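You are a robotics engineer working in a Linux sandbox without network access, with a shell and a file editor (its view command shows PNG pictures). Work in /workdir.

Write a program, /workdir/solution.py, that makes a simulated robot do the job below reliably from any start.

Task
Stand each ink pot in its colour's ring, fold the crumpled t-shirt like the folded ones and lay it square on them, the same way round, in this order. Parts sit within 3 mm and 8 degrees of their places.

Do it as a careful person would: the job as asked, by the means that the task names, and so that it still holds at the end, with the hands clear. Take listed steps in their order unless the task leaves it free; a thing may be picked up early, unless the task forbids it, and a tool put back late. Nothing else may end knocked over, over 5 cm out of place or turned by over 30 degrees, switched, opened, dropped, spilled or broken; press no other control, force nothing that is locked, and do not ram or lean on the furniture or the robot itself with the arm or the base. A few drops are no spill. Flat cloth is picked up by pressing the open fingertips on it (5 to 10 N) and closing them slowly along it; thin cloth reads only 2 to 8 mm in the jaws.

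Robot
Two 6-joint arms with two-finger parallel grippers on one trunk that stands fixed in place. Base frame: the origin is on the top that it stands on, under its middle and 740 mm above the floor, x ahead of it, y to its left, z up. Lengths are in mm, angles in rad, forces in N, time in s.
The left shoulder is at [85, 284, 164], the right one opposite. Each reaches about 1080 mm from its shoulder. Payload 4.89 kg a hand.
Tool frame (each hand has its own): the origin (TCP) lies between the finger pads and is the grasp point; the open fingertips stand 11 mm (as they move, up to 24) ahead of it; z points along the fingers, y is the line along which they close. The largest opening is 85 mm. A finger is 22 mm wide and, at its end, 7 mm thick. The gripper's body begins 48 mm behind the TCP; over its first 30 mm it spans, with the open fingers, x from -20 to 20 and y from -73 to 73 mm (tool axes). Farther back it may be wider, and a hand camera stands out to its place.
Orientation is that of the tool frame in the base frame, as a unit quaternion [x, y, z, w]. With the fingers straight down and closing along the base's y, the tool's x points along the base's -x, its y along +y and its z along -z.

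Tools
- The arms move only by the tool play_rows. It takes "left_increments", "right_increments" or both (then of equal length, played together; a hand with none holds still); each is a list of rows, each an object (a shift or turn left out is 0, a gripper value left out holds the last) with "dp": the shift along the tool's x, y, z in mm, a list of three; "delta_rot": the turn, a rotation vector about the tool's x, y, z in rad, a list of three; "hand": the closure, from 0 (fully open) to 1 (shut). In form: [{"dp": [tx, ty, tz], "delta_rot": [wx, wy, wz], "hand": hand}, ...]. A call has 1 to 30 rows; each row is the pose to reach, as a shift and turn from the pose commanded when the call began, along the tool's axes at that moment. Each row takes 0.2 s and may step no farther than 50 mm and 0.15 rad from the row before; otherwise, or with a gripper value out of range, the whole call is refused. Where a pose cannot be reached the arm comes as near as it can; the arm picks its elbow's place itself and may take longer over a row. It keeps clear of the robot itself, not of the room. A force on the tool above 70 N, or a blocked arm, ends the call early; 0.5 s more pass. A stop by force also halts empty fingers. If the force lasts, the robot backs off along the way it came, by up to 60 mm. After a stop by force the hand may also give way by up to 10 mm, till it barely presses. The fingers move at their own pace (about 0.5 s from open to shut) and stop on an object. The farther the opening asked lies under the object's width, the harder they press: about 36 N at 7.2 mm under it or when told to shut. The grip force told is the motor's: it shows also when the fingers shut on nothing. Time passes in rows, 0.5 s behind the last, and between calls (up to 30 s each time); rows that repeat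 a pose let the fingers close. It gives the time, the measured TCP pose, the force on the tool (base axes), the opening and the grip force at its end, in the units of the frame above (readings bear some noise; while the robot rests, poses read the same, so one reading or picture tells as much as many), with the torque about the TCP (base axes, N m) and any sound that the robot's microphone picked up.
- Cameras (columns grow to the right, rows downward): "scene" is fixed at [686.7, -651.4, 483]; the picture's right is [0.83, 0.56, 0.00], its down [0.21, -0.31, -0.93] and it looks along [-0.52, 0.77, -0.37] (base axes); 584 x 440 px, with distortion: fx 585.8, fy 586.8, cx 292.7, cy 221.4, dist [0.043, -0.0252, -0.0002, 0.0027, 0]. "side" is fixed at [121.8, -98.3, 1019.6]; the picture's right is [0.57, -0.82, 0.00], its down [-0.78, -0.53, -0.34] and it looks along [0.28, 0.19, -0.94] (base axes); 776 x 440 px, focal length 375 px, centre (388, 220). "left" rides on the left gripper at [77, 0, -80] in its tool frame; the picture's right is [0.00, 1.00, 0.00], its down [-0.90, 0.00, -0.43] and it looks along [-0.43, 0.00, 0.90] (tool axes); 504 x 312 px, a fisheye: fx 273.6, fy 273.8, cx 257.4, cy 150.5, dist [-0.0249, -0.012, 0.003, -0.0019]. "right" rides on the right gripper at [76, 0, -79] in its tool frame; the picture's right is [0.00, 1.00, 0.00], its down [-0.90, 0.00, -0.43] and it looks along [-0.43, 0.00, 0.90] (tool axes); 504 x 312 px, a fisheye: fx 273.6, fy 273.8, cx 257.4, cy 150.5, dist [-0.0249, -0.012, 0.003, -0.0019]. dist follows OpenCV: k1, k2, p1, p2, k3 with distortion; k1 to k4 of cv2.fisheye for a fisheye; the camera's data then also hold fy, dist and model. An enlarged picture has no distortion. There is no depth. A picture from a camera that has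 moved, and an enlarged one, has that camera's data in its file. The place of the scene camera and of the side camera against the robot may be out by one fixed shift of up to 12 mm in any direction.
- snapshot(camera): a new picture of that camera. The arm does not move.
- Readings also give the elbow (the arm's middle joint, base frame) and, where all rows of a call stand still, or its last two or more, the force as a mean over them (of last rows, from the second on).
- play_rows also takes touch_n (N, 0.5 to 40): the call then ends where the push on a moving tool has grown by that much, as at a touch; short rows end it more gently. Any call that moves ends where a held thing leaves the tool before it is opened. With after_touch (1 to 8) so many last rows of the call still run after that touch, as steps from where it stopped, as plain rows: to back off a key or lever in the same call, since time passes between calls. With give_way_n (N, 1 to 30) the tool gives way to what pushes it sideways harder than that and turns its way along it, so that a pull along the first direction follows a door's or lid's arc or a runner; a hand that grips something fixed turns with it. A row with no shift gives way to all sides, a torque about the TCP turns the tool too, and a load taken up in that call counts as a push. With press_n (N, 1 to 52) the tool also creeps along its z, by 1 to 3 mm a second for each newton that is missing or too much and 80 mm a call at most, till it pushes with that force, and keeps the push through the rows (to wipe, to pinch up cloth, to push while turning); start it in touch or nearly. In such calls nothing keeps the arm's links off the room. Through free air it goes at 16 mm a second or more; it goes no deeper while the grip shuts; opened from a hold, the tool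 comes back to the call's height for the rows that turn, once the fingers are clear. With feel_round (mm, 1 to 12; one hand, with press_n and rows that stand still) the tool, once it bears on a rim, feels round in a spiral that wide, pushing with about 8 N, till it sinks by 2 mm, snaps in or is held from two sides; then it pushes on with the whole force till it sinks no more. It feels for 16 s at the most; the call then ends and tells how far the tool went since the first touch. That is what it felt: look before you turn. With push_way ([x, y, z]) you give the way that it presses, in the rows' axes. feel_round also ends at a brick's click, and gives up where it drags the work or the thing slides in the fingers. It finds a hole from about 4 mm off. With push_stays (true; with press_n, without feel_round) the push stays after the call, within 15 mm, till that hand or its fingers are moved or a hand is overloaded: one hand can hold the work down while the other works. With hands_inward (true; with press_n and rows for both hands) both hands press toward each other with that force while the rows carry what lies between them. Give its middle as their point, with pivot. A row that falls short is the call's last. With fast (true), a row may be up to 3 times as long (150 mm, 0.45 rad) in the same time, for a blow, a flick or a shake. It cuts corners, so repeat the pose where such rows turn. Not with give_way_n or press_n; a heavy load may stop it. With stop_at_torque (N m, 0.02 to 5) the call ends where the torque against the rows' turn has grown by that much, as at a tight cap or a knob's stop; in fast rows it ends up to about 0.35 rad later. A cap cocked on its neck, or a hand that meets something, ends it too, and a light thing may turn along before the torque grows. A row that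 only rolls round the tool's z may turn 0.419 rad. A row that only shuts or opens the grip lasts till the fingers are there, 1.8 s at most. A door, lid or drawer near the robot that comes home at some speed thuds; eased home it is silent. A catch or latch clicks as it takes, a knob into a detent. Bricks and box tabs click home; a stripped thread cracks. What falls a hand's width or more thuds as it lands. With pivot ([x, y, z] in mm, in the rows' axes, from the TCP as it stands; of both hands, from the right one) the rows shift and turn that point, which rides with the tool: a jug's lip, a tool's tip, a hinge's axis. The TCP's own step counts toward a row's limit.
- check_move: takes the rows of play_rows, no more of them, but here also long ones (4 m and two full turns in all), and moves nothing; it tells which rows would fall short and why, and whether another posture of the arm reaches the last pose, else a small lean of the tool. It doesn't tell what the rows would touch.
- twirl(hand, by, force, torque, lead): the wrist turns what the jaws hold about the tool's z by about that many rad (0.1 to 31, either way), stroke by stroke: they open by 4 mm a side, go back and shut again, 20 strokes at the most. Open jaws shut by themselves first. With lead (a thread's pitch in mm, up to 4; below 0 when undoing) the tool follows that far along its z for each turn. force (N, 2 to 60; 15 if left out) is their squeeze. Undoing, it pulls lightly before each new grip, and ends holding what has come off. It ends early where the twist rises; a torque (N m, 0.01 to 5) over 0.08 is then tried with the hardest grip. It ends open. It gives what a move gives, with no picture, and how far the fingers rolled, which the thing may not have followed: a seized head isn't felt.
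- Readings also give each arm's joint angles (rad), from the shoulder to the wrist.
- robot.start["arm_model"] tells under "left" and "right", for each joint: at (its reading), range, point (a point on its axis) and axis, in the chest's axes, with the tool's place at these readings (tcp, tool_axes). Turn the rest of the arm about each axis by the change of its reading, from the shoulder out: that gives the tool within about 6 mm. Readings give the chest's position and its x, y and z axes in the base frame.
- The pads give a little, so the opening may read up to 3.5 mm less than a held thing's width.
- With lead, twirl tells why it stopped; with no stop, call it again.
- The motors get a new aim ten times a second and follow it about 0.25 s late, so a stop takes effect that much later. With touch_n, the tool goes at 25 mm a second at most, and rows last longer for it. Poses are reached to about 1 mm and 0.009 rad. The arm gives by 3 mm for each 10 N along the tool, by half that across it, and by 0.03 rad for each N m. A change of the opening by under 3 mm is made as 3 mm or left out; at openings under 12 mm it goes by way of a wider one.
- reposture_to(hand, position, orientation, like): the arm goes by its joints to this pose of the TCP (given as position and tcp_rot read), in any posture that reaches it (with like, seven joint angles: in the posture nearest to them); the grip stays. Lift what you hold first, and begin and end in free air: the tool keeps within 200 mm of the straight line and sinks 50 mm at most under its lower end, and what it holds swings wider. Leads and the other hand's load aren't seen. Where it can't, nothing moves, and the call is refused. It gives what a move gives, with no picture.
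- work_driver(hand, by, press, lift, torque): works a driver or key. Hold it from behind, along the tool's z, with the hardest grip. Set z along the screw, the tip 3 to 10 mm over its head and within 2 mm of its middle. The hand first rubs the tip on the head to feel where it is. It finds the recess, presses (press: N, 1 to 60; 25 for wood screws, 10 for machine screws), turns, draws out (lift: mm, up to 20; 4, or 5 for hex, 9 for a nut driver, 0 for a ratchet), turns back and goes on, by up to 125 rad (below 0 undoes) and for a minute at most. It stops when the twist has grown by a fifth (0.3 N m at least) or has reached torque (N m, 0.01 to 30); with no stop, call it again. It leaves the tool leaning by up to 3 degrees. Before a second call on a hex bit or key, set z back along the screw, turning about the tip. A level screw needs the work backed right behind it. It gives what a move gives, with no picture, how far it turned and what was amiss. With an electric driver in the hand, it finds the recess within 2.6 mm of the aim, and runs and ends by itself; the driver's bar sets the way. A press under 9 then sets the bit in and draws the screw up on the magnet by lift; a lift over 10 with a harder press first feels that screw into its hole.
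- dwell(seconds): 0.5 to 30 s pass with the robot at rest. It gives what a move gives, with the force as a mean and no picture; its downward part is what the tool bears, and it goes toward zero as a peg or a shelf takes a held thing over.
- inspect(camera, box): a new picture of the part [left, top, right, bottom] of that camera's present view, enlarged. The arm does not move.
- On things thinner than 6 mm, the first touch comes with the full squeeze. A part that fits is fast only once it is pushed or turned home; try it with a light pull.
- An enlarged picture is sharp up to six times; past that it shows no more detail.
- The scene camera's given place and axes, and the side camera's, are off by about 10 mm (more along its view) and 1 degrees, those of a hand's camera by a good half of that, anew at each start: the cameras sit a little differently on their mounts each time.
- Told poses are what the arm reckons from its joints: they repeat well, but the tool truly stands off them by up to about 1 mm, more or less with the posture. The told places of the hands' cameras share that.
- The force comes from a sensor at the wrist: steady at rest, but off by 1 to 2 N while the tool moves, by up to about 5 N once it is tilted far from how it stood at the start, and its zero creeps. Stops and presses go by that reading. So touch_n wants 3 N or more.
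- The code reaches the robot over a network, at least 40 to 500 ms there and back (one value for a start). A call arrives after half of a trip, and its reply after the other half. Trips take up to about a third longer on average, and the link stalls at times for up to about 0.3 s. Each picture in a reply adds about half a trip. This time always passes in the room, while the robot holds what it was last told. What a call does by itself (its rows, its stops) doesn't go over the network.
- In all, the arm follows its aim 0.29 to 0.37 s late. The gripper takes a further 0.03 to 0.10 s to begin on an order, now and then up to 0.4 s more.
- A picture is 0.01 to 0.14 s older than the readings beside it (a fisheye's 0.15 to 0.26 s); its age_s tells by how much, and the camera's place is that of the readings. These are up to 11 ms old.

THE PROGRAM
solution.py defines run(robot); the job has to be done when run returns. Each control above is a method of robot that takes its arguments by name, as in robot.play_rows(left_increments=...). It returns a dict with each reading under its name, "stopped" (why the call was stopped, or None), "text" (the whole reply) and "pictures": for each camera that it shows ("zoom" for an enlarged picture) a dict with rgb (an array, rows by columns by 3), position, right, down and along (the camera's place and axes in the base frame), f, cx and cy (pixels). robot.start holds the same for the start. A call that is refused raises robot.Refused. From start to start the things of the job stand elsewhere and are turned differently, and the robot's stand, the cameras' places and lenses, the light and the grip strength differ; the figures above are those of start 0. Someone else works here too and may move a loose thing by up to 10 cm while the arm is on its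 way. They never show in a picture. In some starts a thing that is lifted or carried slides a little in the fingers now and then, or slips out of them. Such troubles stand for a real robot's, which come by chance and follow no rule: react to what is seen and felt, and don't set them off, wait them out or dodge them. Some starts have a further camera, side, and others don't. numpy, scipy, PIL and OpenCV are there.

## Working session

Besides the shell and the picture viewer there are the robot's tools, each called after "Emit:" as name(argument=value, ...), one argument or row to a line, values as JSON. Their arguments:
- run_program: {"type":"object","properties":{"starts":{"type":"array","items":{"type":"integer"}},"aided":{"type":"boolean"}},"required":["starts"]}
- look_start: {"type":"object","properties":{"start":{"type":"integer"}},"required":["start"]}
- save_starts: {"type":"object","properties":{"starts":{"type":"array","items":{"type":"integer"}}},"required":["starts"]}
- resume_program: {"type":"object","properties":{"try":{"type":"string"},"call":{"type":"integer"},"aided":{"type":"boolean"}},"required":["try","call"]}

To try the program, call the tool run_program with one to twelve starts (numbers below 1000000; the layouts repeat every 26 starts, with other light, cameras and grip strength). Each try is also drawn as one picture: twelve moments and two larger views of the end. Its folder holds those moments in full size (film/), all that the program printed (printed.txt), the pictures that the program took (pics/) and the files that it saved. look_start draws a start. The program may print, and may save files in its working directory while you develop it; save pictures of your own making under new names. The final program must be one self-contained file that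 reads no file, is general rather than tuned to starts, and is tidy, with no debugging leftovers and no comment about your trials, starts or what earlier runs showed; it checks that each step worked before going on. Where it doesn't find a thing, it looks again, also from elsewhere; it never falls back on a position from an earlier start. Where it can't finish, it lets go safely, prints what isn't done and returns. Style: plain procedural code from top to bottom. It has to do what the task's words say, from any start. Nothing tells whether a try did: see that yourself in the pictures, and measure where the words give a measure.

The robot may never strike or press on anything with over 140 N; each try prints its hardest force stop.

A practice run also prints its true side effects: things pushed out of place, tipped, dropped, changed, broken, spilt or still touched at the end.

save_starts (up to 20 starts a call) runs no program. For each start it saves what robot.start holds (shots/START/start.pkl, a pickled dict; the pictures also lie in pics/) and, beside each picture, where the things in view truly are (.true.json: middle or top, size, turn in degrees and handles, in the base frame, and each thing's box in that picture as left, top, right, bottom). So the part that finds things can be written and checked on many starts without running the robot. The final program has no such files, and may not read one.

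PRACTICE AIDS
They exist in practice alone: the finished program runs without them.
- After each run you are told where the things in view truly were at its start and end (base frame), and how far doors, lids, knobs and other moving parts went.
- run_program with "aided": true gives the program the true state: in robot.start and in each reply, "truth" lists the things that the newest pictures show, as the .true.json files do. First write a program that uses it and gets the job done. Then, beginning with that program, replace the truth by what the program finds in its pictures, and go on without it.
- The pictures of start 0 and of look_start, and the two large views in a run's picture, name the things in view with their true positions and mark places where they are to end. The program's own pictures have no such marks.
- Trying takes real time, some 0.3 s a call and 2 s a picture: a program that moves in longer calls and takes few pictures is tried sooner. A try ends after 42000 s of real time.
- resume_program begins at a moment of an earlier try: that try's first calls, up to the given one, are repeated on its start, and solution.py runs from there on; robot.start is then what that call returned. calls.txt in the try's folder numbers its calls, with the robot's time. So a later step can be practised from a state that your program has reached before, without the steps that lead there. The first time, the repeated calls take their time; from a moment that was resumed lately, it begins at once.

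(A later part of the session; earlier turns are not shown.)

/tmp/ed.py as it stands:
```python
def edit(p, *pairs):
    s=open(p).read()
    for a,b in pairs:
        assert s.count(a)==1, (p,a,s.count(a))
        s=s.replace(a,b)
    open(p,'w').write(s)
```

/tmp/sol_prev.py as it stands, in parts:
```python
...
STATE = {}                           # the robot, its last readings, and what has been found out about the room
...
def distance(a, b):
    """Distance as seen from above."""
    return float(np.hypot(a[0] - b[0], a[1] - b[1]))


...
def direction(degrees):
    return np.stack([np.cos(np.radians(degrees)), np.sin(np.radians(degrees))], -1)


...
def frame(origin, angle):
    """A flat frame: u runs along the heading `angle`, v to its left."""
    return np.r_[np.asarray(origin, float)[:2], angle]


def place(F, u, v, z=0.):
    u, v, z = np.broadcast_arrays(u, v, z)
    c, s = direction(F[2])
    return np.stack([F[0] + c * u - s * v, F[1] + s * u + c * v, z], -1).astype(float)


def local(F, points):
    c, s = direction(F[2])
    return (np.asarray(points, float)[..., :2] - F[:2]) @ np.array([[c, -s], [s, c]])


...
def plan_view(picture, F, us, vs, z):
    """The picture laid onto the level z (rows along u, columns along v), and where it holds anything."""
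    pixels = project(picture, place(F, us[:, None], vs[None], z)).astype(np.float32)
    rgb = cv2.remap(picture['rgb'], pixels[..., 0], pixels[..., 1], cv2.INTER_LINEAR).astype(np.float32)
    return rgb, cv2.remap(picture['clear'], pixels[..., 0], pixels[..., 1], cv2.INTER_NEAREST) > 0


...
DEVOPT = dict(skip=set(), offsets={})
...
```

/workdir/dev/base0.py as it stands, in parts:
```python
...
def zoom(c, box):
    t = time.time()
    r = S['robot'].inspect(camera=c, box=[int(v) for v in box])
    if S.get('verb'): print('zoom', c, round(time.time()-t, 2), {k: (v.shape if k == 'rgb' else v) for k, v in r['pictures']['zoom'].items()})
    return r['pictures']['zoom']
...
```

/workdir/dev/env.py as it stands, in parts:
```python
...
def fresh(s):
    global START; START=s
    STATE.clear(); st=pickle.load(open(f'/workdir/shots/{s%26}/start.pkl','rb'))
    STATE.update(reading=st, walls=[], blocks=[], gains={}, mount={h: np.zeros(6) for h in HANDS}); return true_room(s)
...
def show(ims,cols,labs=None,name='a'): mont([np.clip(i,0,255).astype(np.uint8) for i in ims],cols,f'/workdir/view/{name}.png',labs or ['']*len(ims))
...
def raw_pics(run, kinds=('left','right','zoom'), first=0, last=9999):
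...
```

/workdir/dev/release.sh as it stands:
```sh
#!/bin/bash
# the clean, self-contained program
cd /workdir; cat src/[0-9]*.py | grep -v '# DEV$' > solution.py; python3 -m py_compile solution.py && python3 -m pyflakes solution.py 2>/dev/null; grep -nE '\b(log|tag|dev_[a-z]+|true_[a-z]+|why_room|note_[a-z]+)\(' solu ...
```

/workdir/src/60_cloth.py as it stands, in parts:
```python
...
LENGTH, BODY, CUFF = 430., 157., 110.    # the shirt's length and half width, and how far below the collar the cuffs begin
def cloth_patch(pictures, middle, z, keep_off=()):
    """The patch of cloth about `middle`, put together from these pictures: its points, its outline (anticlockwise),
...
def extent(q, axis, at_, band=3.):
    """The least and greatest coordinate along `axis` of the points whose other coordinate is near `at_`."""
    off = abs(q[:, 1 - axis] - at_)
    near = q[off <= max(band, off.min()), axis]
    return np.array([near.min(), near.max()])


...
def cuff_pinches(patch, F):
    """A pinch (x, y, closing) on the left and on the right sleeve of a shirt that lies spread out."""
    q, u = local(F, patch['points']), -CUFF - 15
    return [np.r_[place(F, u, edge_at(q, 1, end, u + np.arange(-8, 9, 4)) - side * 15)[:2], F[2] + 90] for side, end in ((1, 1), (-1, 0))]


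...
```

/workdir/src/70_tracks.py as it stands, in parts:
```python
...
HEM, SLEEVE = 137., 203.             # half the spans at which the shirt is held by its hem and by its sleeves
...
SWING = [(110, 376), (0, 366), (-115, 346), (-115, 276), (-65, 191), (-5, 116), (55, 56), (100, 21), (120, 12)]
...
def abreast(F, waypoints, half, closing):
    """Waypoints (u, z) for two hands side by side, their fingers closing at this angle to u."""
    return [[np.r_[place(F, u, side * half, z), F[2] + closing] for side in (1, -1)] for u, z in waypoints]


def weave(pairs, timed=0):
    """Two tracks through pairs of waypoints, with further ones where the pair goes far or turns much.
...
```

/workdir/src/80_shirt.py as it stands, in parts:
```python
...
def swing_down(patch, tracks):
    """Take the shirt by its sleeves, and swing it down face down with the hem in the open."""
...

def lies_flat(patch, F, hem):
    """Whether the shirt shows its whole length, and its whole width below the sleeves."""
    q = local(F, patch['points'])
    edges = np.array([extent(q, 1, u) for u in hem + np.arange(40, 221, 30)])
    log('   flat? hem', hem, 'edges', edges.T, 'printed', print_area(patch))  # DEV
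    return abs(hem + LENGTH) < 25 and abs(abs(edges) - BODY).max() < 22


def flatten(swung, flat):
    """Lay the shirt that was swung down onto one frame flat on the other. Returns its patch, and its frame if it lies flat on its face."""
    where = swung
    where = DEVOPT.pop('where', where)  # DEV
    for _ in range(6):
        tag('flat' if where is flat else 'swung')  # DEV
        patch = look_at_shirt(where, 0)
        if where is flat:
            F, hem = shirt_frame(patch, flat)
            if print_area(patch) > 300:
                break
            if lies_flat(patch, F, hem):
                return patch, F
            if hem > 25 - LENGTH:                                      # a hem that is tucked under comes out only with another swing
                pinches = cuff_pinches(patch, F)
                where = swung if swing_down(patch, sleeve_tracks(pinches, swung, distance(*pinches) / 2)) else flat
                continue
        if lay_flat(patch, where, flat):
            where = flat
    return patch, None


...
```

```bash
cd /workdir; cat src/70_tracks.py; sed -n 108,207p src/60_cloth.py
```

```text
# ---------------------------------------------------------------- the fingertips' tracks, and where there is room for them

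HEM, SLEEVE = 137., 203.             # half the spans at which the shirt is held by its hem and by its sleeves
TAPER = 13.                          # each side is folded this much farther in at the hem than at the chest
HOLD = 72.                           # a folded shirt is held this far to each side of its middle, just inside its folds
AWKWARD = 220.                       # a plan that costs more than this would fold the cloth untidily
PAY_OUT = 50.                        # the last leg of a fold, along which the open jaws lay the edge flat
# Waypoints (u, z). The shirt is swung so that its hem lands first; it is laid more slowly once it hangs from the hem.
SWING = [(110, 376), (0, 366), (-115, 346), (-115, 276), (-65, 191), (-5, 116), (55, 56), (100, 21), (120, 12)]
SWUNG_HEM = -140.
LAY = [(70, 455), (255, 440), (265, 425), (185, 385), (-5, 195), (-195, 14)]


def abreast(F, waypoints, half, closing):
    """Waypoints (u, z) for two hands side by side, their fingers closing at this angle to u."""
    return [[np.r_[place(F, u, side * half, z), F[2] + closing] for side in (1, -1)] for u, z in waypoints]


def weave(pairs, timed=0):
    """Two tracks through pairs of waypoints, with further ones where the pair goes far or turns much.
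    The last `timed` legs are to take one row each, and stay whole."""
    pairs = np.array(pairs, float)
    middles, halves = pairs[:, :, :3].mean(1), (pairs[:, 0, :3] - pairs[:, 1, :3]) / 2
    turns = np.unwrap(np.degrees(np.arctan2(halves[:, 1], halves[:, 0])), period=360)
    twists = np.unwrap(pairs[:, :, 3] - turns[:, None], period=180, axis=0)
    states = np.c_[middles, np.hypot(halves[:, 0], halves[:, 1]), halves[:, 2], turns, twists]
    filled = [states[0]]
    for left, a, b in zip(range(len(states) - 1, 0, -1), states, states[1:]):
        count = 1 if left <= timed else int(np.ceil(max(np.linalg.norm(b[:3] - a[:3]) / 90, abs(b[5] - a[5]) / 20, 0.1)))
        filled += [a + (b - a) * (n + 1) / count for n in range(count)]
    return [[np.r_[s[:3] + side * at(s[3] * direction(s[5]), s[4]), s[5] + s[6 + k]] for s in filled] for k, side in enumerate((1, -1))]


def frame_between(left, right):
    return frame((np.asarray(left)[:2] + right[:2]) / 2, heading(np.asarray(left)[:2] - right[:2]) - 90)


def sleeve_tracks(pinches, F, half=SLEEVE):
    """Lift by the sleeves, spread them to `half` on each side, and swing the shirt down onto F."""
    start = frame_between(*pinches)
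    pairs = [[np.r_[x, y, z, closing] for x, y, closing in pinches] for z in (0.5, 45)] + abreast(start, [(20, 150)], half - 43, 90)
    if outside(np.linspace(start, F, 10), STATE['rack'], RACK_HALF).min() < 40:           # the hem has to pass over the pots
        pairs += abreast(start, [(0, 455)], half - 25, 90) + abreast(F, [(SWING[0][0], 455)], half, 90)
    else:
        pairs += abreast(start, [(0, 360)], half - 25, 90)
    return weave(pairs + abreast(F, SWING, half, 90), len(SWING) - 1)


def passing_tracks(pinch, side, goal):
    """One hand draws the left (1) or the right (-1) sleeve out over the table to this place."""
    end = np.r_[goal, pinch[2] + wrap(heading(goal - pinch[:2]) - 90 * side - pinch[2])]
    way = [(0, 0.5), (0, 22), (0.2, 25), (0.4, 25), (0.6, 25), (0.8, 25), (1, 20), (1, 8)]
    return [[np.insert(pinch + share * (end - pinch), 2, z) for share, z in way]]


def passing_place(pinch):
    """Where the far hand can take a sleeve that lies out of its reach: on the way to that arm, and short of the rack."""
    foot = FOOT[far_hand(pinch)][:2]
    spots = np.linspace(pinch[:2], foot + 890 * unit(pinch[:2] - foot), 40)
    return spots[np.minimum.accumulate(outside(spots, STATE['rack'], RACK_HALF)) > min(100, outside(pinch, STATE['rack'], RACK_HALF) - 1)][-1]


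def hem_tracks(corners, F):
    """Lift by the corners of the hem till the shirt hangs free, and lay it flat on F."""
    start = frame_between(*corners)
    half = distance(*corners) / 2 - 15
    return weave(abreast(start, [(14, 0.5)], half, 0) + abreast(start, [(20, 60)], (half + HEM) / 2, 0)
                 + abreast(start, [(20, 200), (40, 330), (80, 450)], HEM, 0) + abreast(F, LAY, HEM, 0))


def side_tracks(F, side, holds, line, slack=0.):
    """Fold one side over at `line` from the middle, and farther in toward the hem, which is to end up hidden under the chest.
    holds: (u, distance of the edge from the middle) for each hand that takes part. The edge is drawn taut by `slack` toward the hem."""
    tracks = []
    for u, edge in holds:
        reach = max(edge - line - 28 + np.interp(u, [-LENGTH + 20, -CUFF], [TAPER, 0]), 26)      # the closing fingers draw the shirt toward them
        arch = [(1, 0.5), (0.6, 0.5 * reach + 8), (0, 0.8 * reach + 10), (-0.6, 0.5 * reach + 14), (-0.95, 14), (-0.95 - 25 / reach, 18)]
        tracks.append([np.r_[place(F, u - slack * min(1 - share, 1.2) / 1.2, side * (edge - 14 - (1 - share) * reach), z), F[2] + 90]
                       for share, z in arch])
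    return tracks


def shifting_tracks(F, goal):
    """Press on the folded strip near both ends, each on the side that leads, and slide it from one frame to the other."""
    frames = np.linspace(F, frame(goal, F[2] + wrap(goal[2] - F[2])), 4)
    spots = [(u, np.clip(local(F, place(goal, [u, -LENGTH / 2], 0))[:, 1].sum(), -45, 45), z) for u, z in ((70 - LENGTH, 0), (-60, 1.5))]
    return [[np.r_[place(G, *spot), G[2]] for G in frames] for spot in spots]


def half_tracks(F, holds, length):
    """Fold the hem up onto the shoulders, so that this length is left. holds: (u, v) of the hem's edge at the left and the right hand."""
    crease, tracks = -length - 10, []                           # the closing fingers draw the shirt toward them
    for hem, v in holds:
        reach = crease - hem - 16
        arch = [(1, -1.5), (0.7, 0.45 * reach + 10), (0, 0.85 * reach + 10), (-0.7, 0.45 * reach + 25), (-0.95, 28), (-0.95 - PAY_OUT / reach, 28)]
        tracks.append([np.r_[place(F, crease - share * reach, v, z), F[2]] for share, z in arch])
    return weave(list(zip(*tracks)))


def packet_tracks(F, pile, half, top):
    """Lift the folded shirt by its fold, at the origin of F, and lay it on the pile so that its underside comes on top.
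    It goes by way of the pile's middle, which keeps it off the arm's shoulder."""
    hang = 2 * half[0] - 20
    lift = [(17, 3), (20, 60), (40, 170), (70, top + hang + 45)]
    lay = [(0, top + hang + 45), (half[0] + 18, top + hang + 45), (half[0] + 16, top + hang + 2), (half[0] - 20, top + hang - 25),
           (37 - half[0], top + 26), (37 - half[0] - PAY_OUT, top + 32)]
    return weave(abreast(F, lift, HOLD, 0) + abreast(frame(pile, pile[2] + 180), [(-u, z) for u, z in lay], HOLD, 0))


def free_frames(lies, sweeps, blocks):
    """Frames all over the top at which the points `lies` (u, half width) are on it, and nothing stands in the rectangles `sweeps`
    (u from, u to, half width). Each comes with a cost for the margin that it lacks."""
    obstacles = [at(centre, radius) for centre, radius in ((FOOT['left'], 80), (FOOT['right'], 80), ((0, 0), 60), ((-80, 0), 45))]
    for F, half, _ in blocks:
        obstacles += list(place(F, *np.meshgrid(*[np.linspace(-h, h, 6) for h in half]), 10.).reshape(-1, 3))
    obstacles = np.array(obstacles)
    grid = place(BASE, *np.meshgrid(np.arange(100, 800, 15), np.arange(-400, 601, 15))).reshape(-1, 3)[:, :2]
    frames = []
    for angle in range(-180, 180, 10):
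        corners = np.array([place(frame((0, 0), angle), u, side * half)[:2] for u, half in lies for side in (1, -1)])
        margins = [on_table(grid[:, None] + corners).min(1)]
        for low, high, half in sweeps:
            swept = frame((low + high) / 2 * direction(angle), angle)
            margins.append((outside(obstacles[:, :2] - grid[:, None], swept, [(high - low) / 2, half]) - obstacles[:, 2]).min(1))
        frames += [(crowding(margin).sum(), frame(xy, angle)) for xy, margin in zip(grid, np.transpose(margins)) if margin.min() > 0]
    return frames


def strain(tracks):
    """A rough measure of how ill two tracks suit the arms."""
    tracks = np.array(tracks)[:, ::2, :2]
    costs = []
    for hands in (HANDS, HANDS[::-1]):
        spans = np.linalg.norm(tracks - [[FOOT[hand][:2]] for hand in hands], axis=2)
        apart = (tracks[0] - tracks[1]) @ unit(FOOT[hands[0]][:2] - FOOT[hands[1]][:2])
        costs.append(np.mean(np.maximum(spans - 700, 0) ** 2 + 3 * np.maximum(370 - spans, 0) ** 2) + np.mean(np.maximum(60 - apart, 0) ** 2))
    return min(costs) + 3 * np.mean(np.maximum(260 - np.linalg.norm(tracks, axis=2), 0) ** 2)


def effort(tracks, limit, way_out):
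    """The cost of following these tracks, up to `limit`. way_out(tracks), if given, tells the further cost of getting round an awkward plan."""
    cost = plan_grips(tracks, 12, min(limit, AWKWARD) if way_out else limit)[0]
    return 2 * len(tracks[0]) + cost + (way_out(tracks) if way_out and cost >= AWKWARD else 0)


def best_frame(frames, steps, tries, ways_out=()):
    """The frame at which the arms can best follow all the tracks that steps(frame) gives: first among frames that lie well apart,
    then among the neighbours of the few best. The first steps may have ways out, see effort()."""
    rated = []

    def apart(F, other):
        return distance(F, other) + 2.5 * abs(wrap(F[2] - other[2]))

    def rate(options, count, spacing, slack):
        count += len(rated)
        for total, F in options:
            if len(rated) < count and all(apart(F, other) > spacing for _, other in rated):
                limit = min([cost for cost, _ in rated] + [1e9]) + slack
                for tracks, way_out in zip_longest(steps(F), ways_out):
                    total += effort(tracks, limit - total, way_out) if total < limit else 0
                rated.append((total if total < min(limit, 1e8) else np.inf, F))
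                log('   frame', F, rated[-1][0])  # DEV
        rated.sort(key=lambda option: option[0])

    rate(sorted(frames, key=lambda option: 20 * option[0] + sum(strain(tracks) for tracks in steps(option[1]))), tries, 50, 250)
    if not rated or rated[0][0] == np.inf:
        raise GiveUp('there is no place where both arms can work the t-shirt and bring it to the pile')
    seeds = []
    for cost, F in rated:
        seeds += [F] * bool(cost < np.inf and all(apart(F, other) > 130 for other in seeds))
    for seed in seeds[:3]:
        rate(sorted(frames, key=lambda option: apart(option[1], seed)), tries // 4, 20, 0)
    rate(sorted(frames, key=lambda option: apart(option[1], rated[0][1])), tries // 3, 10, 0)
    log('BEST', rated[0], 'of', len(frames))  # DEV
    return rated[0][1]


def strip_place(F, holds, pile, half, top):
    """Where to slide the strip that lies at F so that it can be folded in half and lifted with ease; None if it is best left there."""
    def finishing(G):
        return [half_tracks(G, holds, 2 * half[0]), packet_tracks(frame(place(G, -2 * half[0], 0), G[2]), pile, half, top)]

    def costs(G):
        return np.array([plan_grips(tracks, 12)[0] for tracks in finishing(G)])

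    here = costs(F)
    log('strip here', here)  # DEV
    if here[0] < AWKWARD:
        return None
    frames = free_frames([(-LENGTH, half[1]), (-40, half[1]), (0, 60)], [(-LENGTH, 15, half[1])], STATE['blocks'])
    frames = [(cost / 4 + distance(F, G) / 15, G) for cost, G in frames if distance(F, G) < 260 and abs(wrap(G[2] - F[2])) < 45]
    goal = best_frame(frames, lambda G: finishing(G) + [shifting_tracks(F, G)], 36) if frames else F
    log('strip there', goal, costs(goal))  # DEV
    return goal if costs(goal).sum() < here.sum() - 60 else None


def choose_places(pinches, pile, half, top):
    """Where to swing the shirt down, and where to lay it flat for folding. pile: where that will lie when the shirt is laid on it."""
    def hem_of(F, u):
        return [place(F, u, side * (HEM + 15))[:2] for side in (1, -1)]

    def folding(F):
        holds = [(20 - LENGTH / 2, BODY - 5), (LENGTH / 2 - CUFF, BODY + 35)]
        return ([side_tracks(F, side, holds, half[1]) for side in (1, -1)]
                + [half_tracks(frame(place(F, LENGTH / 2, 0), F[2]), [(-LENGTH - 8, HOLD - 6), (-LENGTH - 8, 6 - HOLD)], 2 * half[0]),
                   packet_tracks(F, pile, half, top), hem_tracks(hem_of(F, SWUNG_HEM), F)])

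    def singly(tracks):
        return sum(plan_grips([track], 12)[0] for track in tracks)

    end, blocks = LENGTH / 2, STATE['blocks'] + [(pile, half, top)]
    frames = free_frames([(-end, BODY + 10), (end - 90, SLEEVE - 12), (end, 70)], [(-end - 15, end + 55, BODY + 20), (30, end + 30, SLEEVE + 15)], blocks)
    flat = best_frame(frames, folding, 48, [singly, singly, lambda tracks: AWKWARD])       # the strip can be slid elsewhere for its last fold
    frames = free_frames([(SWUNG_HEM - 20, BODY + 10), (130, SLEEVE - 10)], [(SWUNG_HEM - 50, 160, BODY + 25), (30, 160, SLEEVE + 20)], blocks)
    frames = [(cost, F) for cost, F in frames if abs(wrap(F[2] - flat[2])) < 100]
    return best_frame(frames, lambda F: [sleeve_tracks(pinches, F), hem_tracks(hem_of(F, SWUNG_HEM), flat)], 24), flat
    if (abs(fit.x) < 3 * MOUNT_PLAY).all():
        STATE['mount'][hand] = fit.x


def extent(q, axis, at_, band=3.):
    """The least and greatest coordinate along `axis` of the points whose other coordinate is near `at_`."""
    off = abs(q[:, 1 - axis] - at_)
    near = q[off <= max(band, off.min()), axis]
    return np.array([near.min(), near.max()])


def edge_at(q, axis, end, stations):
    """Where the low (0) or high (1) edge along `axis` lies, over these stations of the other coordinate."""
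    return float(np.median([extent(q, axis, station)[end] for station in stations]))


def hem_corners(patch, F):
    """The left and the right corner of the hem, which lies toward low u."""
    q = local(F, patch['outline'])
    corners = [q[np.argmax(side * q[:, 1] - 1.2 * q[:, 0])] for side in (1, -1)]
    q = local(F, patch['points'])
    # A corner may be rounded or tucked in: go by the edges that meet in it.
    return [place(F, edge_at(q, 0, 0, v - side * np.arange(8, 26, 4)), edge_at(q, 1, (side + 1) // 2, u + np.arange(8, 26, 4)))[:2]
            for side, (u, v) in zip((1, -1), corners)]


def collar_tips(q):
    """The two points, left and right of the neck, at which the shirt reaches farthest along u."""
    halves = [q[side * q[:, 1] >= min(10, (side * q[:, 1]).max())] for side in (1, -1)]
    return np.array([half[half[:, 0] > half[:, 0].max() - 5].mean(0) + [2, 0] for half in halves])


def shirt_frame(patch, F):
    """The frame of a shirt that lies at full length, roughly as F: u toward the collar, the origin between its tips.
    Also returns the u of the hem."""
    for _ in range(2):
        q = local(F, patch['points'])
        hem, tips = edge_at(q, 0, 0, np.arange(-60, 61, 20)), collar_tips(q)
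        collar = tips.mean(0)
        stations = hem + np.arange(40, 221, 20)
        edges = np.array([extent(q, 1, u) for u in stations])
        # Where only the left side is folded in, go by the right. Where that is half folded in, the edges tell little.
        widths = (edges[:, 1] - edges[:, 0]) / BODY
        middles = np.where((1.35 < widths) & (widths < 1.85), edges[:, 0] + BODY + 3, edges.mean(1))
        trust = 0.1 + np.r_[abs(widths - 1.35) > 0.1, 2 * (80 < tips[0, 1] - tips[1, 1] < 150)]
        slope, offset = np.polyfit(np.r_[stations, collar[0]], np.r_[middles, collar[1]], 1, w=trust)
        F = frame(place(F, collar[0], offset + slope * collar[0]), F[2] + np.degrees(np.arctan(slope)))
    log('frame', F, 'hem', hem - collar[0], 'tips', tips, 'edges', [extent(q, 1, u) for u in collar[0] - np.array([40, 100, 200, 300, 390])])  # DEV
    return F, hem - collar[0]


def cuff_pinches(patch, F):
    """A pinch (x, y, closing) on the left and on the right sleeve of a shirt that lies spread out."""
    q, u = local(F, patch['points']), -CUFF - 15
    return [np.r_[place(F, u, edge_at(q, 1, end, u + np.arange(-8, 9, 4)) - side * 15)[:2], F[2] + 90] for side, end in ((1, 1), (-1, 0))]


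def side_holds(patch, F, side, line):
    """Where to take what lies beyond `line` on one side of the shirt, as u and the edge's distance from the middle: toward the hem and
    toward the cuff, or in one place if it is too short for both hands."""
    q = local(F, patch['points']) * [1, side]
    flap = q[q[:, 1] > min(line + 16, q[:, 1].max() - 10)]
    stations = [flap[:, 0].min() + 20, min(flap[:, 0].max() - 15, -CUFF)]
    holds = [(u, extent(q, 1, u, 7)[1]) for u in stations]
    if stations[1] - stations[0] > 170 and min(edge for _, edge in holds) > line + 12:
        return holds
    return [(flap[flap[:, 1] > flap[:, 1].max() - 8, 0].mean(), flap[:, 1].max() - 2)]


def slack_at(patch, F, side, edge):
    """How far folding the sleeve in has drawn the hem's corner at this edge toward the collar; 0 if the edge is the sleeve's own."""
    q = local(F, patch['points']) * [1, side]
    slack = edge_at(q, 0, 0, edge - np.arange(10, 30, 5)) - edge_at(q, 0, 0, np.arange(-60, 61, 20))
    return np.clip(slack - 9, 0, 28) * (slack < 70)


def hem_holds(patch, F):
    """Where (u, v) the left and the right hand take the hem of the folded strip, and how wide the jaws open for it.
    Where a flap juts out past the hem, they open wider so as to take the layers under it too."""
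    q = local(F, patch['points'])
    vs = extent(q, 1, q[:, 0].min() + 35, 8)[::-1] - [16, -16]
    corners = np.array([edge_at(q, 0, 0, v + np.arange(-9, 10, 3)) for v in vs])
    juts = np.clip(edge_at(q, 0, 0, np.arange(-20, 21, 5)) - corners, 0, 16).max()
    log('juts', juts, vs, corners)  # DEV
    return list(zip(corners + juts / 2 + 1, vs)), 44 + juts


def has_moved(hand, patch, spot):
    """Whether the cloth about this spot now lies otherwise than its patch says, as the hand's camera sees it from close by."""
    offsets = np.arange(-90, 90, PIXEL)
    rgb, seen = plan_view(take(hand), frame(spot, 0), offsets, offsets, 5.)
    cells = np.round((patch['points'] - spot[:2] + 90) / PIXEL).astype(int)
    was = np.zeros(seen.shape, bool)
    was[tuple(cells[((cells >= 0) & (cells < len(offsets))).all(1)].T)] = True
    grid = place(frame(spot, 0), offsets[:, None], offsets[None])
    seen &= np.all([on_table(grid) > 0] + [outside(grid, F, half) > top for F, half, top in STATE['blocks']], axis=0)
    near = ndimage.binary_erosion(seen, iterations=4) & (np.hypot(offsets[:, None], offsets) < 60)
    differs = opened(near & (cloth_mask(rgb, seen, PIXEL) != closed(was, 1)), 9 / PIXEL)
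    log('   moved?', differs.sum() * PIXEL ** 2, 'of', near.sum() * PIXEL ** 2)  # DEV
    return differs.sum() > 0.2 * near.sum()
```

```bash
cd /workdir; grep -n "LENGTH, \|^LENGTH\|CUFF" src/60_cloth.py | head -5; sed -n 1,8p src/60_cloth.py; cat src/00_head.py
python3 - <<'E'
exec(open('/tmp/ed.py').read())
edit('src/70_tracks.py',
('''def sleeve_tracks(pinches, F, half=SLEEVE):
    """Lift by the sleeves, spread them to `half` on each side, and swing the shirt down onto F."""
''','''def sleeve_tracks(pinches, F, half=SLEEVE, size=1.):
    """Lift by the sleeves, spread them to `half` on each side, and swing the shirt down onto F: `size` times as high if it hangs lower."""
'''),
('''        pairs += abreast(start, [(0, 360)], half - 25, 90)
    return weave(pairs + abreast(F, SWING, half, 90), len(SWING) - 1)''',
'''        pairs += abreast(start, [(0, 360 * size)], half - 25, 90)
    return weave(pairs + abreast(F, np.multiply(SWING, [1, size]), half, 90), len(SWING) - 1)'''))
edit('src/60_cloth.py',
('''        stations = hem + np.arange(40, 221, 20)
''','''        stations = body_stations(hem, collar[0])
'''),
('''def shirt_frame(patch, F):
''','''def body_stations(hem, collar):
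    """Places along u between the hem and the sleeves."""
    return np.linspace(hem + 40, min(hem + 220, collar - 195), 10)


def shirt_frame(patch, F):
'''))
edit('src/80_shirt.py',
('''def lies_flat(patch, F, hem):
    """Whether the shirt shows its whole length, and its whole width below the sleeves."""
    q = local(F, patch['points'])
    edges = np.array([extent(q, 1, u) for u in hem + np.arange(40, 221, 30)])
''','''def lies_flat(patch, F, hem, tuck):
    """Whether the shirt shows its whole length but for `tuck`, and its whole width below the sleeves."""
    q = local(F, patch['points'])
    edges = np.array([extent(q, 1, u) for u in body_stations(hem, 0)])
'''),
("    return abs(hem + LENGTH) < 25 and abs(abs(edges) - BODY).max() < 22","    return -25 < hem + LENGTH < tuck and abs(abs(edges) - BODY).max() < 22"),
('''    where = swung
    where = DEVOPT.pop('where', where)  # DEV
''','''    where, swung_again = swung, False
'''),
('''            if lies_flat(patch, F, hem):
                return patch, F
            if hem > 25 - LENGTH:                                      # a hem that is tucked under comes out only with another swing
                pinches = cuff_pinches(patch, F)
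                where = swung if swing_down(patch, sleeve_tracks(pinches, swung, distance(*pinches) / 2)) else flat
                continue
''','''            if lies_flat(patch, F, hem, 75 if swung_again else 25):    # a narrow tuck that stays is hidden by the last fold
                return patch, F
            if hem > 25 - LENGTH and not swung_again:                  # a hem that is tucked under comes out only with another swing
                pinches = cuff_pinches(patch, F)
                swung_again = swing_down(patch, sleeve_tracks(pinches, swung, distance(*pinches) / 2, 1.12))
                where = swung if swung_again else flat
                continue
'''))
E
dev/build.sh; export OMP_NUM_THREADS=1; (timeout 170 python3 dev/fake.py 2 > /tmp/f2.txt 2>&1 &  timeout 170 python3 dev/fake.py 0 > /tmp/f0.txt 2>&1 & timeout 170 python3 dev/fake.py 12 > /tmp/f12.txt 2>&1 & wait); for n in 0 2 12; do echo == $n; tail -n 6 /tmp/f$n.txt | cut -c1-220; done
```

```text
6:LENGTH, BODY, CUFF = 430., 157., 110.    # the shirt's length and half width, and how far below the collar the cuffs begin
161:    q, u = local(F, patch['points']), -CUFF - 15
170:    stations = [flap[:, 0].min() + 20, min(flap[:, 0].max() - 15, -CUFF)]


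# ---------------------------------------------------------------- seeing cloth

PIXEL = 1.5                          # mm, in the views from above that outlines are taken from
LENGTH, BODY, CUFF = 430., 157., 110.    # the shirt's length and half width, and how far below the collar the cuffs begin


"""Stand each ink pot in its colour's ring, then fold the t-shirt and lay it on the pile.

Everything is found with the hands' cameras. The heap is lifted by its sleeves and swung down, laid flat on its face by its hem,
folded in from both sides and in half, and turned over onto the pile. A pile that only one hand can reach is slid nearer for that,
and pushed back to its place afterwards. Lengths are in mm, headings and tilts in degrees."""
from itertools import zip_longest

import cv2
import numpy as np
from scipy import ndimage, optimize, spatial
from scipy.spatial.transform import Rotation

built
== 0
Done: the ink pots stand in their rings, and the t-shirt lies folded on the pile.
0 pile [362. 615.] time 250.4 stage 6 cpu 151
== 2
   slid to [522. -55. -40.]
   LOW 2 call 181 7 return
Done: the ink pots stand in their rings, and the t-shirt lies folded on the pile.
2 pile [363. 629.] time 358.3 stage 6 cpu 167
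== 12
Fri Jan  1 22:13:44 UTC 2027
```

```bash
cd /workdir; python3 - <<'E'
exec(open('/tmp/ed.py').read())
edit('src/60_cloth.py',("np.linspace(hem + 40, min(hem + 220, collar - 195), 10)","np.linspace(hem + 40, collar - 210, 10)"))
E
dev/release.sh; grep -n "DEV\|ncall" solution.py; cp solution.py dev/release53.py; sed -n 88,116p src/10_motion.py
```

```text
2112 solution.py
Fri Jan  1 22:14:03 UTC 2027
def play(paths, openings=None, **options):
    """Play rows (hand -> poses), with the jaws going to `openings` (hand -> mm, or a list with one entry a row).
    Returns why the hands did not get to the last row, or None."""
    count, scale = len(next(iter(paths.values()))), 3 if options.get('fast') else 1
    for first in range(0, count, 29):
        parts = {hand: path[first:first + 29] for hand, path in paths.items()}
        # An arm that lags may have farther to go to the first row than a row allows.
        lags = any(np.linalg.norm(part[0][0] - pose(hand)[0]) > 49.5 * scale or angle_between(part[0][1], pose(hand)[1]) > 0.149 * scale
                   for hand, part in parts.items())
        arguments = {}
        for hand, part in parts.items():
            p0, R0 = pose(hand)
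            gaps = (openings or {}).get(hand)
            rows = []
            for (p, R), gap in [(between((p0, R0), part[0], 0.5), None)] * lags + list(zip(part, gaps[first:] if isinstance(gaps, list) else [gaps] * count)):
                rows.append({'dp': (R0.T @ (p - p0)).tolist(), 'delta_rot': Rotation.from_matrix(R0.T @ R).as_rotvec().tolist()})
                if gap is not None:
                    rows[-1]['hand'] = float(np.clip(1 - gap / OPENING, 0, 1))
            arguments[hand + '_increments'] = rows
        STATE['reading'] = STATE['robot'].play_rows(**arguments, **options)
        log_call(parts, 0, options)  # DEV
        if STATE['reading']['stopped']:
            return STATE['reading']['stopped']
        ends = [(pose(hand), part[-1]) for hand, part in parts.items()]
        if any(np.linalg.norm(a[0] - b[0]) > 16 or angle_between(a[1], b[1]) > 0.08 for a, b in ends):
            return 'the arm fell short'
    return None
```

Emit:
run_program(
  starts=[397,398,399,400,401,402,403,404],
)

```text
start 397: the program ran to its end; ended at 416 s after 138 calls; force stops 0; side effects: none; picture: runs/053_start397/film.png
truly, at the start (base frame, mm): red ink pot middle [236.0, 15.0, 25.0], turned -72.0 degrees; orange ink pot middle [377.0, -78.0, 25.0], turned -154.0 degrees; green ink pot middle [533.0, -23.0, 25.0], turned -6.0 degrees; teal ink pot middle [305.0, -16.0, 25.0], turned -16.0 degrees; black ink pot middle [149.0, -69.0, 25.0], turned 75.0 degrees; crumpled cream t-shirt middle [348.0, 258.0, 21.0], its own corners (two of the hem, then the upper outer ends) [[383.0, 234.0, 2.0], [403.0, 249.0, 2.0], [376.0, 350.0, 1.0], [411.0, 136.0, 2.0]], the middle of its top edge [329.0, 212.0, 1.0], 29% lying open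; ink pot rack middle [377.0, -175.0, 10.0], turned 90.0 degrees
truly, at the end (base frame, mm): red ink pot middle [485.0, -175.0, 30.0], turned -101.0 degrees; orange ink pot middle [431.0, -175.0, 30.0], turned -164.0 degrees; green ink pot middle [377.0, -175.0, 30.0], turned -15.0 degrees; teal ink pot middle [323.0, -175.0, 30.0], turned -46.0 degrees; black ink pot middle [269.0, -174.0, 30.0], turned 36.0 degrees; crumpled cream t-shirt middle [368.0, 616.0, 57.0], its own corners (two of the hem, then the upper outer ends) [[264.0, 556.0, 47.0], [276.0, 643.0, 57.0], [375.0, 672.0, 53.0], [355.0, 587.0, 49.0]], the middle of its top edge [261.0, 631.0, 45.0], 26% lying open; folded cream t-shirt middle [362.0, 615.0, 31.0], turned 91.0 degrees; folded cream t-shirt middle [352.0, 611.0, 10.0], turned 89.0 degrees
Done: the ink pots stand in their rings, and the t-shirt lies folded on the pile.

start 398: the program ran to its end; ended at 381 s after 146 calls; force stops 0; side effects: none; picture: runs/053_start398/film.png
truly, at the start (base frame, mm): red ink pot middle [405.0, -16.0, 25.0], turned -23.0 degrees; orange ink pot middle [158.0, -113.0, 25.0], turned -178.0 degrees; green ink pot middle [417.0, -95.0, 25.0], turned 125.0 degrees; teal ink pot middle [509.0, -17.0, 25.0], turned 164.0 degrees; black ink pot middle [304.0, -36.0, 25.0], turned -127.0 degrees; crumpled cream t-shirt middle [341.0, 282.0, 21.0], its own corners (two of the hem, then the upper outer ends) [[382.0, 277.0, 2.0], [393.0, 299.0, 2.0], [324.0, 377.0, 1.0], [452.0, 202.0, 1.0]], the middle of its top edge [344.0, 233.0, 1.0], 28% lying open; ink pot rack middle [377.0, -175.0, 10.0], turned 90.0 degrees
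truly, at the end (base frame, mm): red ink pot middle [484.0, -175.0, 30.0], turned -104.0 degrees; orange ink pot middle [432.0, -174.0, 30.0], turned 142.0 degrees; green ink pot middle [377.0, -175.0, 30.0], turned 85.0 degrees; teal ink pot middle [324.0, -174.0, 30.0], turned 164.0 degrees; black ink pot middle [269.0, -175.0, 30.0], turned -107.0 degrees; crumpled cream t-shirt middle [373.0, 614.0, 56.0], its own corners (two of the hem, then the upper outer ends) [[285.0, 572.0, 54.0], [259.0, 684.0, 46.0], [336.0, 647.0, 56.0], [354.0, 549.0, 53.0]], the middle of its top edge [270.0, 588.0, 46.0], 26% lying open; folded cream t-shirt middle [362.0, 615.0, 31.0], turned 91.0 degrees; folded cream t-shirt middle [352.0, 611.0, 10.0], turned 89.0 degrees
Done: the ink pots stand in their rings, and the t-shirt lies folded on the pile.

start 399: the program ran to its end; ended at 384 s after 145 calls; force stops 0; side effects: none; picture: runs/053_start399/film.png
truly, at the start (base frame, mm): red ink pot middle [373.0, 37.0, 25.0], turned 105.0 degrees; orange ink pot middle [162.0, 128.0, 25.0], turned -120.0 degrees; green ink pot middle [309.0, -90.0, 25.0], turned -115.0 degrees; teal ink pot middle [435.0, -20.0, 25.0], turned -130.0 degrees; black ink pot middle [291.0, -23.0, 25.0], turned -70.0 degrees; crumpled cream t-shirt middle [471.0, 140.0, 21.0], its own corners (two of the hem, then the upper outer ends) [[492.0, 104.0, 2.0], [515.0, 108.0, 2.0], [537.0, 210.0, 1.0], [474.0, 4.0, 1.0]], the middle of its top edge [434.0, 108.0, 1.0], 28% lying open; folded cream t-shirt middle [761.0, 461.0, 31.0], turned 46.0 degrees; folded cream t-shirt middle [751.0, 466.0, 10.0], turned 44.0 degrees
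truly, at the end (base frame, mm): red ink pot middle [290.0, -183.0, 30.0], turned 20.0 degrees; orange ink pot middle [253.0, -145.0, 30.0], turned -105.0 degrees; green ink pot middle [215.0, -107.0, 30.0], turned -80.0 degrees; teal ink pot middle [176.0, -68.0, 30.0], turned -66.0 degrees; black ink pot middle [139.0, -31.0, 30.0], turned -23.0 degrees; crumpled cream t-shirt middle [769.0, 456.0, 58.0], its own corners (two of the hem, then the upper outer ends) [[662.0, 478.0, 57.0], [741.0, 583.0, 58.0], [805.0, 502.0, 57.0], [724.0, 433.0, 56.0]], the middle of its top edge [695.0, 531.0, 51.0], 27% lying open; folded cream t-shirt middle [761.0, 461.0, 31.0], turned 46.0 degrees; folded cream t-shirt middle [751.0, 466.0, 10.0], turned 44.0 degrees
Done: the ink pots stand in their rings, and the t-shirt lies folded on the pile.

start 400: the program ran to its end; ended at 419 s after 148 calls; force stops 0; side effects: none; picture: runs/053_start400/film.png
truly, at the start (base frame, mm): red ink pot middle [452.0, -99.0, 25.0], turned 85.0 degrees; orange ink pot middle [168.0, 41.0, 25.0], turned 127.0 degrees; green ink pot middle [475.0, -8.0, 25.0], turned -24.0 degrees; teal ink pot middle [187.0, -106.0, 25.0], turned -178.0 degrees; black ink pot middle [280.0, 87.0, 25.0], turned -77.0 degrees; crumpled cream t-shirt middle [283.0, 226.0, 21.0], its own corners (two of the hem, then the upper outer ends) [[321.0, 209.0, 2.0], [338.0, 226.0, 2.0], [296.0, 322.0, 1.0], [364.0, 116.0, 2.0]], the middle of its top edge [271.0, 179.0, 1.0], 28% lying open; ink pot rack middle [377.0, -175.0, 10.0], turned 90.0 degrees
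truly, at the end (base frame, mm): red ink pot middle [484.0, -175.0, 30.0], turned 35.0 degrees; orange ink pot middle [431.0, -175.0, 30.0], turned 90.0 degrees; green ink pot middle [375.0, -175.0, 30.0], turned -34.0 degrees; teal ink pot middle [321.0, -176.0, 30.0], turned 152.0 degrees; black ink pot middle [268.0, -176.0, 30.0], turned 33.0 degrees; crumpled cream t-shirt middle [371.0, 610.0, 57.0], its own corners (two of the hem, then the upper outer ends) [[282.0, 545.0, 49.0], [269.0, 663.0, 53.0], [355.0, 661.0, 59.0], [345.0, 569.0, 51.0]], the middle of its top edge [262.0, 605.0, 43.0], 26% lying open; folded cream t-shirt middle [362.0, 615.0, 31.0], turned 91.0 degrees; folded cream t-shirt middle [352.0, 611.0, 10.0], turned 89.0 degrees
Done: the ink pots stand in their rings, and the t-shirt lies folded on the pile.

start 401: the program ran to its end; ended at 603 s after 208 calls; force stops 0; side effects: none; picture: runs/053_start401/film.png
truly, at the start (base frame, mm): red ink pot middle [658.0, 338.0, 25.0], turned -33.0 degrees; orange ink pot middle [375.0, 478.0, 25.0], turned -104.0 degrees; green ink pot middle [606.0, 285.0, 25.0], turned 46.0 degrees; teal ink pot middle [747.0, 253.0, 25.0], turned 88.0 degrees; black ink pot middle [546.0, 357.0, 25.0], turned -8.0 degrees; crumpled cream t-shirt middle [742.0, 590.0, 21.0], its own corners (two of the hem, then the upper outer ends) [[764.0, 555.0, 3.0], [787.0, 560.0, 2.0], [805.0, 663.0, 1.0], [749.0, 454.0, 2.0]], the middle of its top edge [706.0, 557.0, 1.0], 29% lying open; ink pot rack middle [532.0, 211.0, 10.0], turned 45.0 degrees
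truly, at the end (base frame, mm): red ink pot middle [608.0, 135.0, 30.0], turned -38.0 degrees; orange ink pot middle [569.0, 172.0, 30.0], turned -120.0 degrees; green ink pot middle [531.0, 210.0, 30.0], turned 40.0 degrees; teal ink pot middle [493.0, 249.0, 30.0], turned 82.0 degrees; black ink pot middle [456.0, 286.0, 30.0], turned -13.0 degrees; crumpled cream t-shirt middle [1085.0, 771.0, 57.0], its own corners (two of the hem, then the upper outer ends) [[956.0, 738.0, 48.0], [1070.0, 876.0, 45.0], [1121.0, 827.0, 60.0], [1043.0, 776.0, 59.0]], the middle of its top edge [1010.0, 854.0, 43.0], 29% lying open; folded cream t-shirt middle [1076.0, 771.0, 31.0], turned 49.0 degrees; folded cream t-shirt middle [1061.0, 776.0, 10.0], turned 47.0 degrees
Done: the ink pots stand in their rings, and the t-shirt lies folded on the pile.

start 402: the program ran to its end; ended at 636 s after 216 calls; force stops 0; side effects: none; picture: runs/053_start402/film.png
truly, at the start (base frame, mm): red ink pot middle [418.0, 394.0, 25.0], turned 148.0 degrees; orange ink pot middle [626.0, 574.0, 25.0], turned 37.0 degrees; green ink pot middle [646.0, 372.0, 25.0], turned -124.0 degrees; teal ink pot middle [667.0, 282.0, 25.0], turned -82.0 degrees; black ink pot middle [796.0, 324.0, 25.0], turned 96.0 degrees; crumpled cream t-shirt middle [821.0, 580.0, 21.0], its own corners (two of the hem, then the upper outer ends) [[836.0, 541.0, 2.0], [860.0, 542.0, 2.0], [896.0, 640.0, 1.0], [803.0, 444.0, 2.0]], the middle of its top edge [779.0, 554.0, 1.0], 28% lying open; ink pot rack middle [567.0, 246.0, 10.0], turned 45.0 degrees
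truly, at the end (base frame, mm): red ink pot middle [644.0, 170.0, 30.0], turned -177.0 degrees; orange ink pot middle [606.0, 208.0, 30.0], turned 11.0 degrees; green ink pot middle [568.0, 246.0, 30.0], turned -129.0 degrees; teal ink pot middle [530.0, 284.0, 30.0], turned -87.0 degrees; black ink pot middle [492.0, 321.0, 30.0], turned 91.0 degrees; crumpled cream t-shirt middle [1119.0, 800.0, 56.0], its own corners (two of the hem, then the upper outer ends) [[1012.0, 822.0, 46.0], [1098.0, 923.0, 55.0], [1133.0, 852.0, 58.0], [1116.0, 778.0, 46.0]], the middle of its top edge [1038.0, 884.0, 43.0], 27% lying open; folded cream t-shirt middle [1101.0, 812.0, 31.0], turned 46.0 degrees; folded cream t-shirt middle [1080.0, 813.0, 10.0], turned 47.0 degrees
Done: the ink pots stand in their rings, and the t-shirt lies folded on the pile.

start 403: the program ran to its end; ended at 427 s after 175 calls; force stops 0; side effects: none; picture: runs/053_start403/film.png
truly, at the start (base frame, mm): red ink pot middle [143.0, -169.0, 25.0], turned -156.0 degrees; orange ink pot middle [531.0, 29.0, 25.0], turned 55.0 degrees; green ink pot middle [239.0, -42.0, 25.0], turned 99.0 degrees; teal ink pot middle [396.0, -72.0, 25.0], turned -2.0 degrees; black ink pot middle [284.0, 21.0, 25.0], turned -180.0 degrees; crumpled cream t-shirt middle [403.0, 206.0, 21.0], its own corners (two of the hem, then the upper outer ends) [[442.0, 191.0, 2.0], [458.0, 209.0, 2.0], [410.0, 302.0, 1.0], [491.0, 101.0, 2.0]], the middle of its top edge [394.0, 158.0, 1.0], 28% lying open; ink pot rack middle [377.0, -175.0, 10.0], turned 90.0 degrees
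truly, at the end (base frame, mm): red ink pot middle [485.0, -175.0, 30.0], turned 174.0 degrees; orange ink pot middle [432.0, -176.0, 30.0], turned 45.0 degrees; green ink pot middle [377.0, -175.0, 30.0], turned 69.0 degrees; teal ink pot middle [323.0, -176.0, 30.0], turned -12.0 degrees; black ink pot middle [268.0, -176.0, 30.0], turned -160.0 degrees; crumpled cream t-shirt middle [375.0, 614.0, 57.0], its own corners (two of the hem, then the upper outer ends) [[278.0, 569.0, 46.0], [269.0, 660.0, 51.0], [356.0, 660.0, 53.0], [376.0, 553.0, 52.0]], the middle of its top edge [266.0, 611.0, 48.0], 25% lying open; folded cream t-shirt middle [362.0, 615.0, 31.0], turned 91.0 degrees; folded cream t-shirt middle [352.0, 611.0, 10.0], turned 89.0 degrees
Done: the ink pots stand in their rings, and the t-shirt lies folded on the pile.

start 404: the program ran to its end; ended at 651 s after 214 calls; force stops 0; side effects: none; picture: runs/053_start404/film.png
truly, at the start (base frame, mm): red ink pot middle [829.0, 285.0, 25.0], turned -179.0 degrees; orange ink pot middle [671.0, 278.0, 25.0], turned -146.0 degrees; green ink pot middle [756.0, 231.0, 25.0], turned 29.0 degrees; teal ink pot middle [477.0, 513.0, 25.0], turned -127.0 degrees; black ink pot middle [628.0, 509.0, 25.0], turned 47.0 degrees; crumpled cream t-shirt middle [859.0, 617.0, 21.0], its own corners (two of the hem, then the upper outer ends) [[888.0, 587.0, 2.0], [910.0, 597.0, 2.0], [904.0, 701.0, 1.0], [896.0, 485.0, 2.0]], the middle of its top edge [831.0, 576.0, 1.0], 28% lying open; ink pot rack middle [567.0, 246.0, 10.0], turned 45.0 degrees
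truly, at the end (base frame, mm): red ink pot middle [644.0, 170.0, 30.0], turned 177.0 degrees; orange ink pot middle [604.0, 208.0, 30.0], turned -151.0 degrees; green ink pot middle [568.0, 246.0, 30.0], turned 24.0 degrees; teal ink pot middle [528.0, 284.0, 30.0], turned -152.0 degrees; black ink pot middle [491.0, 322.0, 30.0], turned 32.0 degrees; crumpled cream t-shirt middle [1117.0, 804.0, 58.0], its own corners (two of the hem, then the upper outer ends) [[992.0, 817.0, 47.0], [1084.0, 909.0, 54.0], [1143.0, 865.0, 57.0], [1087.0, 763.0, 59.0]], the middle of its top edge [1040.0, 883.0, 43.0], 27% lying open; folded cream t-shirt middle [1106.0, 807.0, 31.0], turned 46.0 degrees; folded cream t-shirt middle [1086.0, 807.0, 10.0], turned 48.0 degrees
Done: the ink pots stand in their rings, and the t-shirt lies folded on the pile.
```

```bash
cd /workdir; cat dev/ends2.py; ls runs/053_start397 runs/053_start402; ls runs/053_start402/pics | tail -12; ls runs/053_start397/pics | tail -8
```

```text
import os; os.environ['QUIET']='1'
exec(open('/workdir/dev/env.py').read())
ims=[];labs=[]
for s in map(int,sys.argv[2:]):
    run=f'{sys.argv[1]}_start{s}'; T=fresh(s); U=direction(T[2]); STATE['edges']=[(U,U@place(T,570,0)[:2])]+STATE['walls'][1:]
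    Z=[int(os.path.basename(f)[:3]) for f in sorted(glob.glob(f'/workdir/runs/{run}/pics/*zoom.json'))]
    P=raw_pics(run,('zoom',),Z[-3]); pile=frame(place(T,362,615),T[2]+181)
    bare=[n for n in Z[-3:-1] if distance(on_plane(P[n],[P[n]['cx'],P[n]['cy']],40),pile)<120]
    F,half=find_pile(cloth_patch([P[bare[-1]]],pile,38)) if bare else (pile,np.array([108.,90]))
    p=P[Z[-1]]; A=cloth_patch([p],pile,56); q=local(F,A['points'])
    us=np.arange(-150,150,.8); vs=np.arange(-125,125,.8); im,_=plan_view(p,F,us[::-1],vs[::-1],56); im=np.ascontiguousarray(im)
    for g,c in ((0,(0,255,0)),(25,(255,0,255))): cv2.rectangle(im,(int((125-half[1]-g)/.8),int((150-half[0]-g)/.8)),(int((125+half[1]+g)/.8),int((150+half[0]+g)/.8)),c)
    print(s,'pile',2*half,'beyond its edges: far',-q[:,0].min()-half[0],'collar',q[:,0].max()-half[0],'sides',-q[:,1].min()-half[1],q[:,1].max()-half[1])
    ims.append(im); labs.append(str(s))
show(ims,4 if len(ims)<9 else 5,labs,'b')
runs/053_start397:
calls.txt
film
film.png
pics
printed.txt
solution.py

runs/053_start402:
calls.txt
film
film.png
pics
printed.txt
solution.py
222_left.json
222_left.png
229_zoom.json
229_zoom.png
231_left.json
231_left.png
243_zoom.json
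243_zoom.png
253_zoom.json
253_zoom.png
260_zoom.json
260_zoom.png
152_left.json
152_left.png
159_zoom.json
159_zoom.png
161_left.json
161_left.png
173_zoom.json
173_zoom.png
```

```bash
cd /workdir; cat > dev/ends4.py <<'E'
import os; os.environ['QUIET']='1'
exec(open('/workdir/dev/env.py').read())
# ends4.py RUN start:x:y:turn ...   (true place of the upper folded shirt at the end)
ims=[];labs=[]
for a in sys.argv[2:]:
    s,x,y,t=map(int,a.split(':'))
    run=f'{sys.argv[1]}_start{s}'; T=fresh(s); U=direction(T[2]); STATE['edges']=[(U,U@place(T,570,0)[:2])]+STATE['walls'][1:]
    Z=[int(os.path.basename(f)[:3]) for f in sorted(glob.glob(f'/workdir/runs/{run}/pics/*zoom.json'))]
    P=raw_pics(run,('zoom',),Z[-1]); F=frame((x,y),t+90); half=np.array([108.,90])
    p=P[Z[-1]]; A=cloth_patch([p],F,56); q=local(F,A['points'])
    us=np.arange(-150,150,.8); vs=np.arange(-125,125,.8); im,_=plan_view(p,F,us[::-1],vs[::-1],56); im=np.ascontiguousarray(im)
    for g,c in ((0,(0,255,0)),(25,(255,0,255))): cv2.rectangle(im,(int((125-half[1]-g)/.8),int((150-half[0]-g)/.8)),(int((125+half[1]+g)/.8),int((150+half[0]+g)/.8)),c)
    print(s,'beyond its edges: far',-q[:,0].min()-half[0],'collar',q[:,0].max()-half[0],'sides',-q[:,1].min()-half[1],q[:,1].max()-half[1])
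    ims.append(im); labs.append(str(s))
show(ims,4 if len(ims)<9 else 5,labs,'b')
E
export OMP_NUM_THREADS=1; python3 dev/ends4.py 053 397:362:615:91 398:362:615:91 399:761:461:46 400:362:615:91 401:1076:771:49 402:1101:812:46 403:362:615:91 404:1106:807:46
```

```text
397 beyond its edges: far 4.722138866984764 collar 4.65485950535124 sides 4.838320996012072 14.97161611321502
398 beyond its edges: far 20.389501120422437 collar 3.581536509458303 sides 10.837407166950413 19.680359618666188
399 beyond its edges: far 4.578651373373816 collar 5.558935354363186 sides 13.773620306691853 11.809657464345023
400 beyond its edges: far 4.153800246901241 collar 3.2935718032431254 sides -6.052758947968925 15.469009696677603
401 beyond its edges: far 19.033001917832593 collar 9.62637608817262 sides 29.365174211881154 26.51188776561561
402 beyond its edges: far 18.38364461106063 collar 7.378387951260777 sides 21.067533196511334 19.368092868643885
403 beyond its edges: far 11.83590822816565 collar -19.33389438605532 sides 1.4199201560480788 -2.3449985485459592
404 beyond its edges: far 12.168741421749132 collar 7.679932610559661 sides 25.198461274445833 22.531077680528853
```

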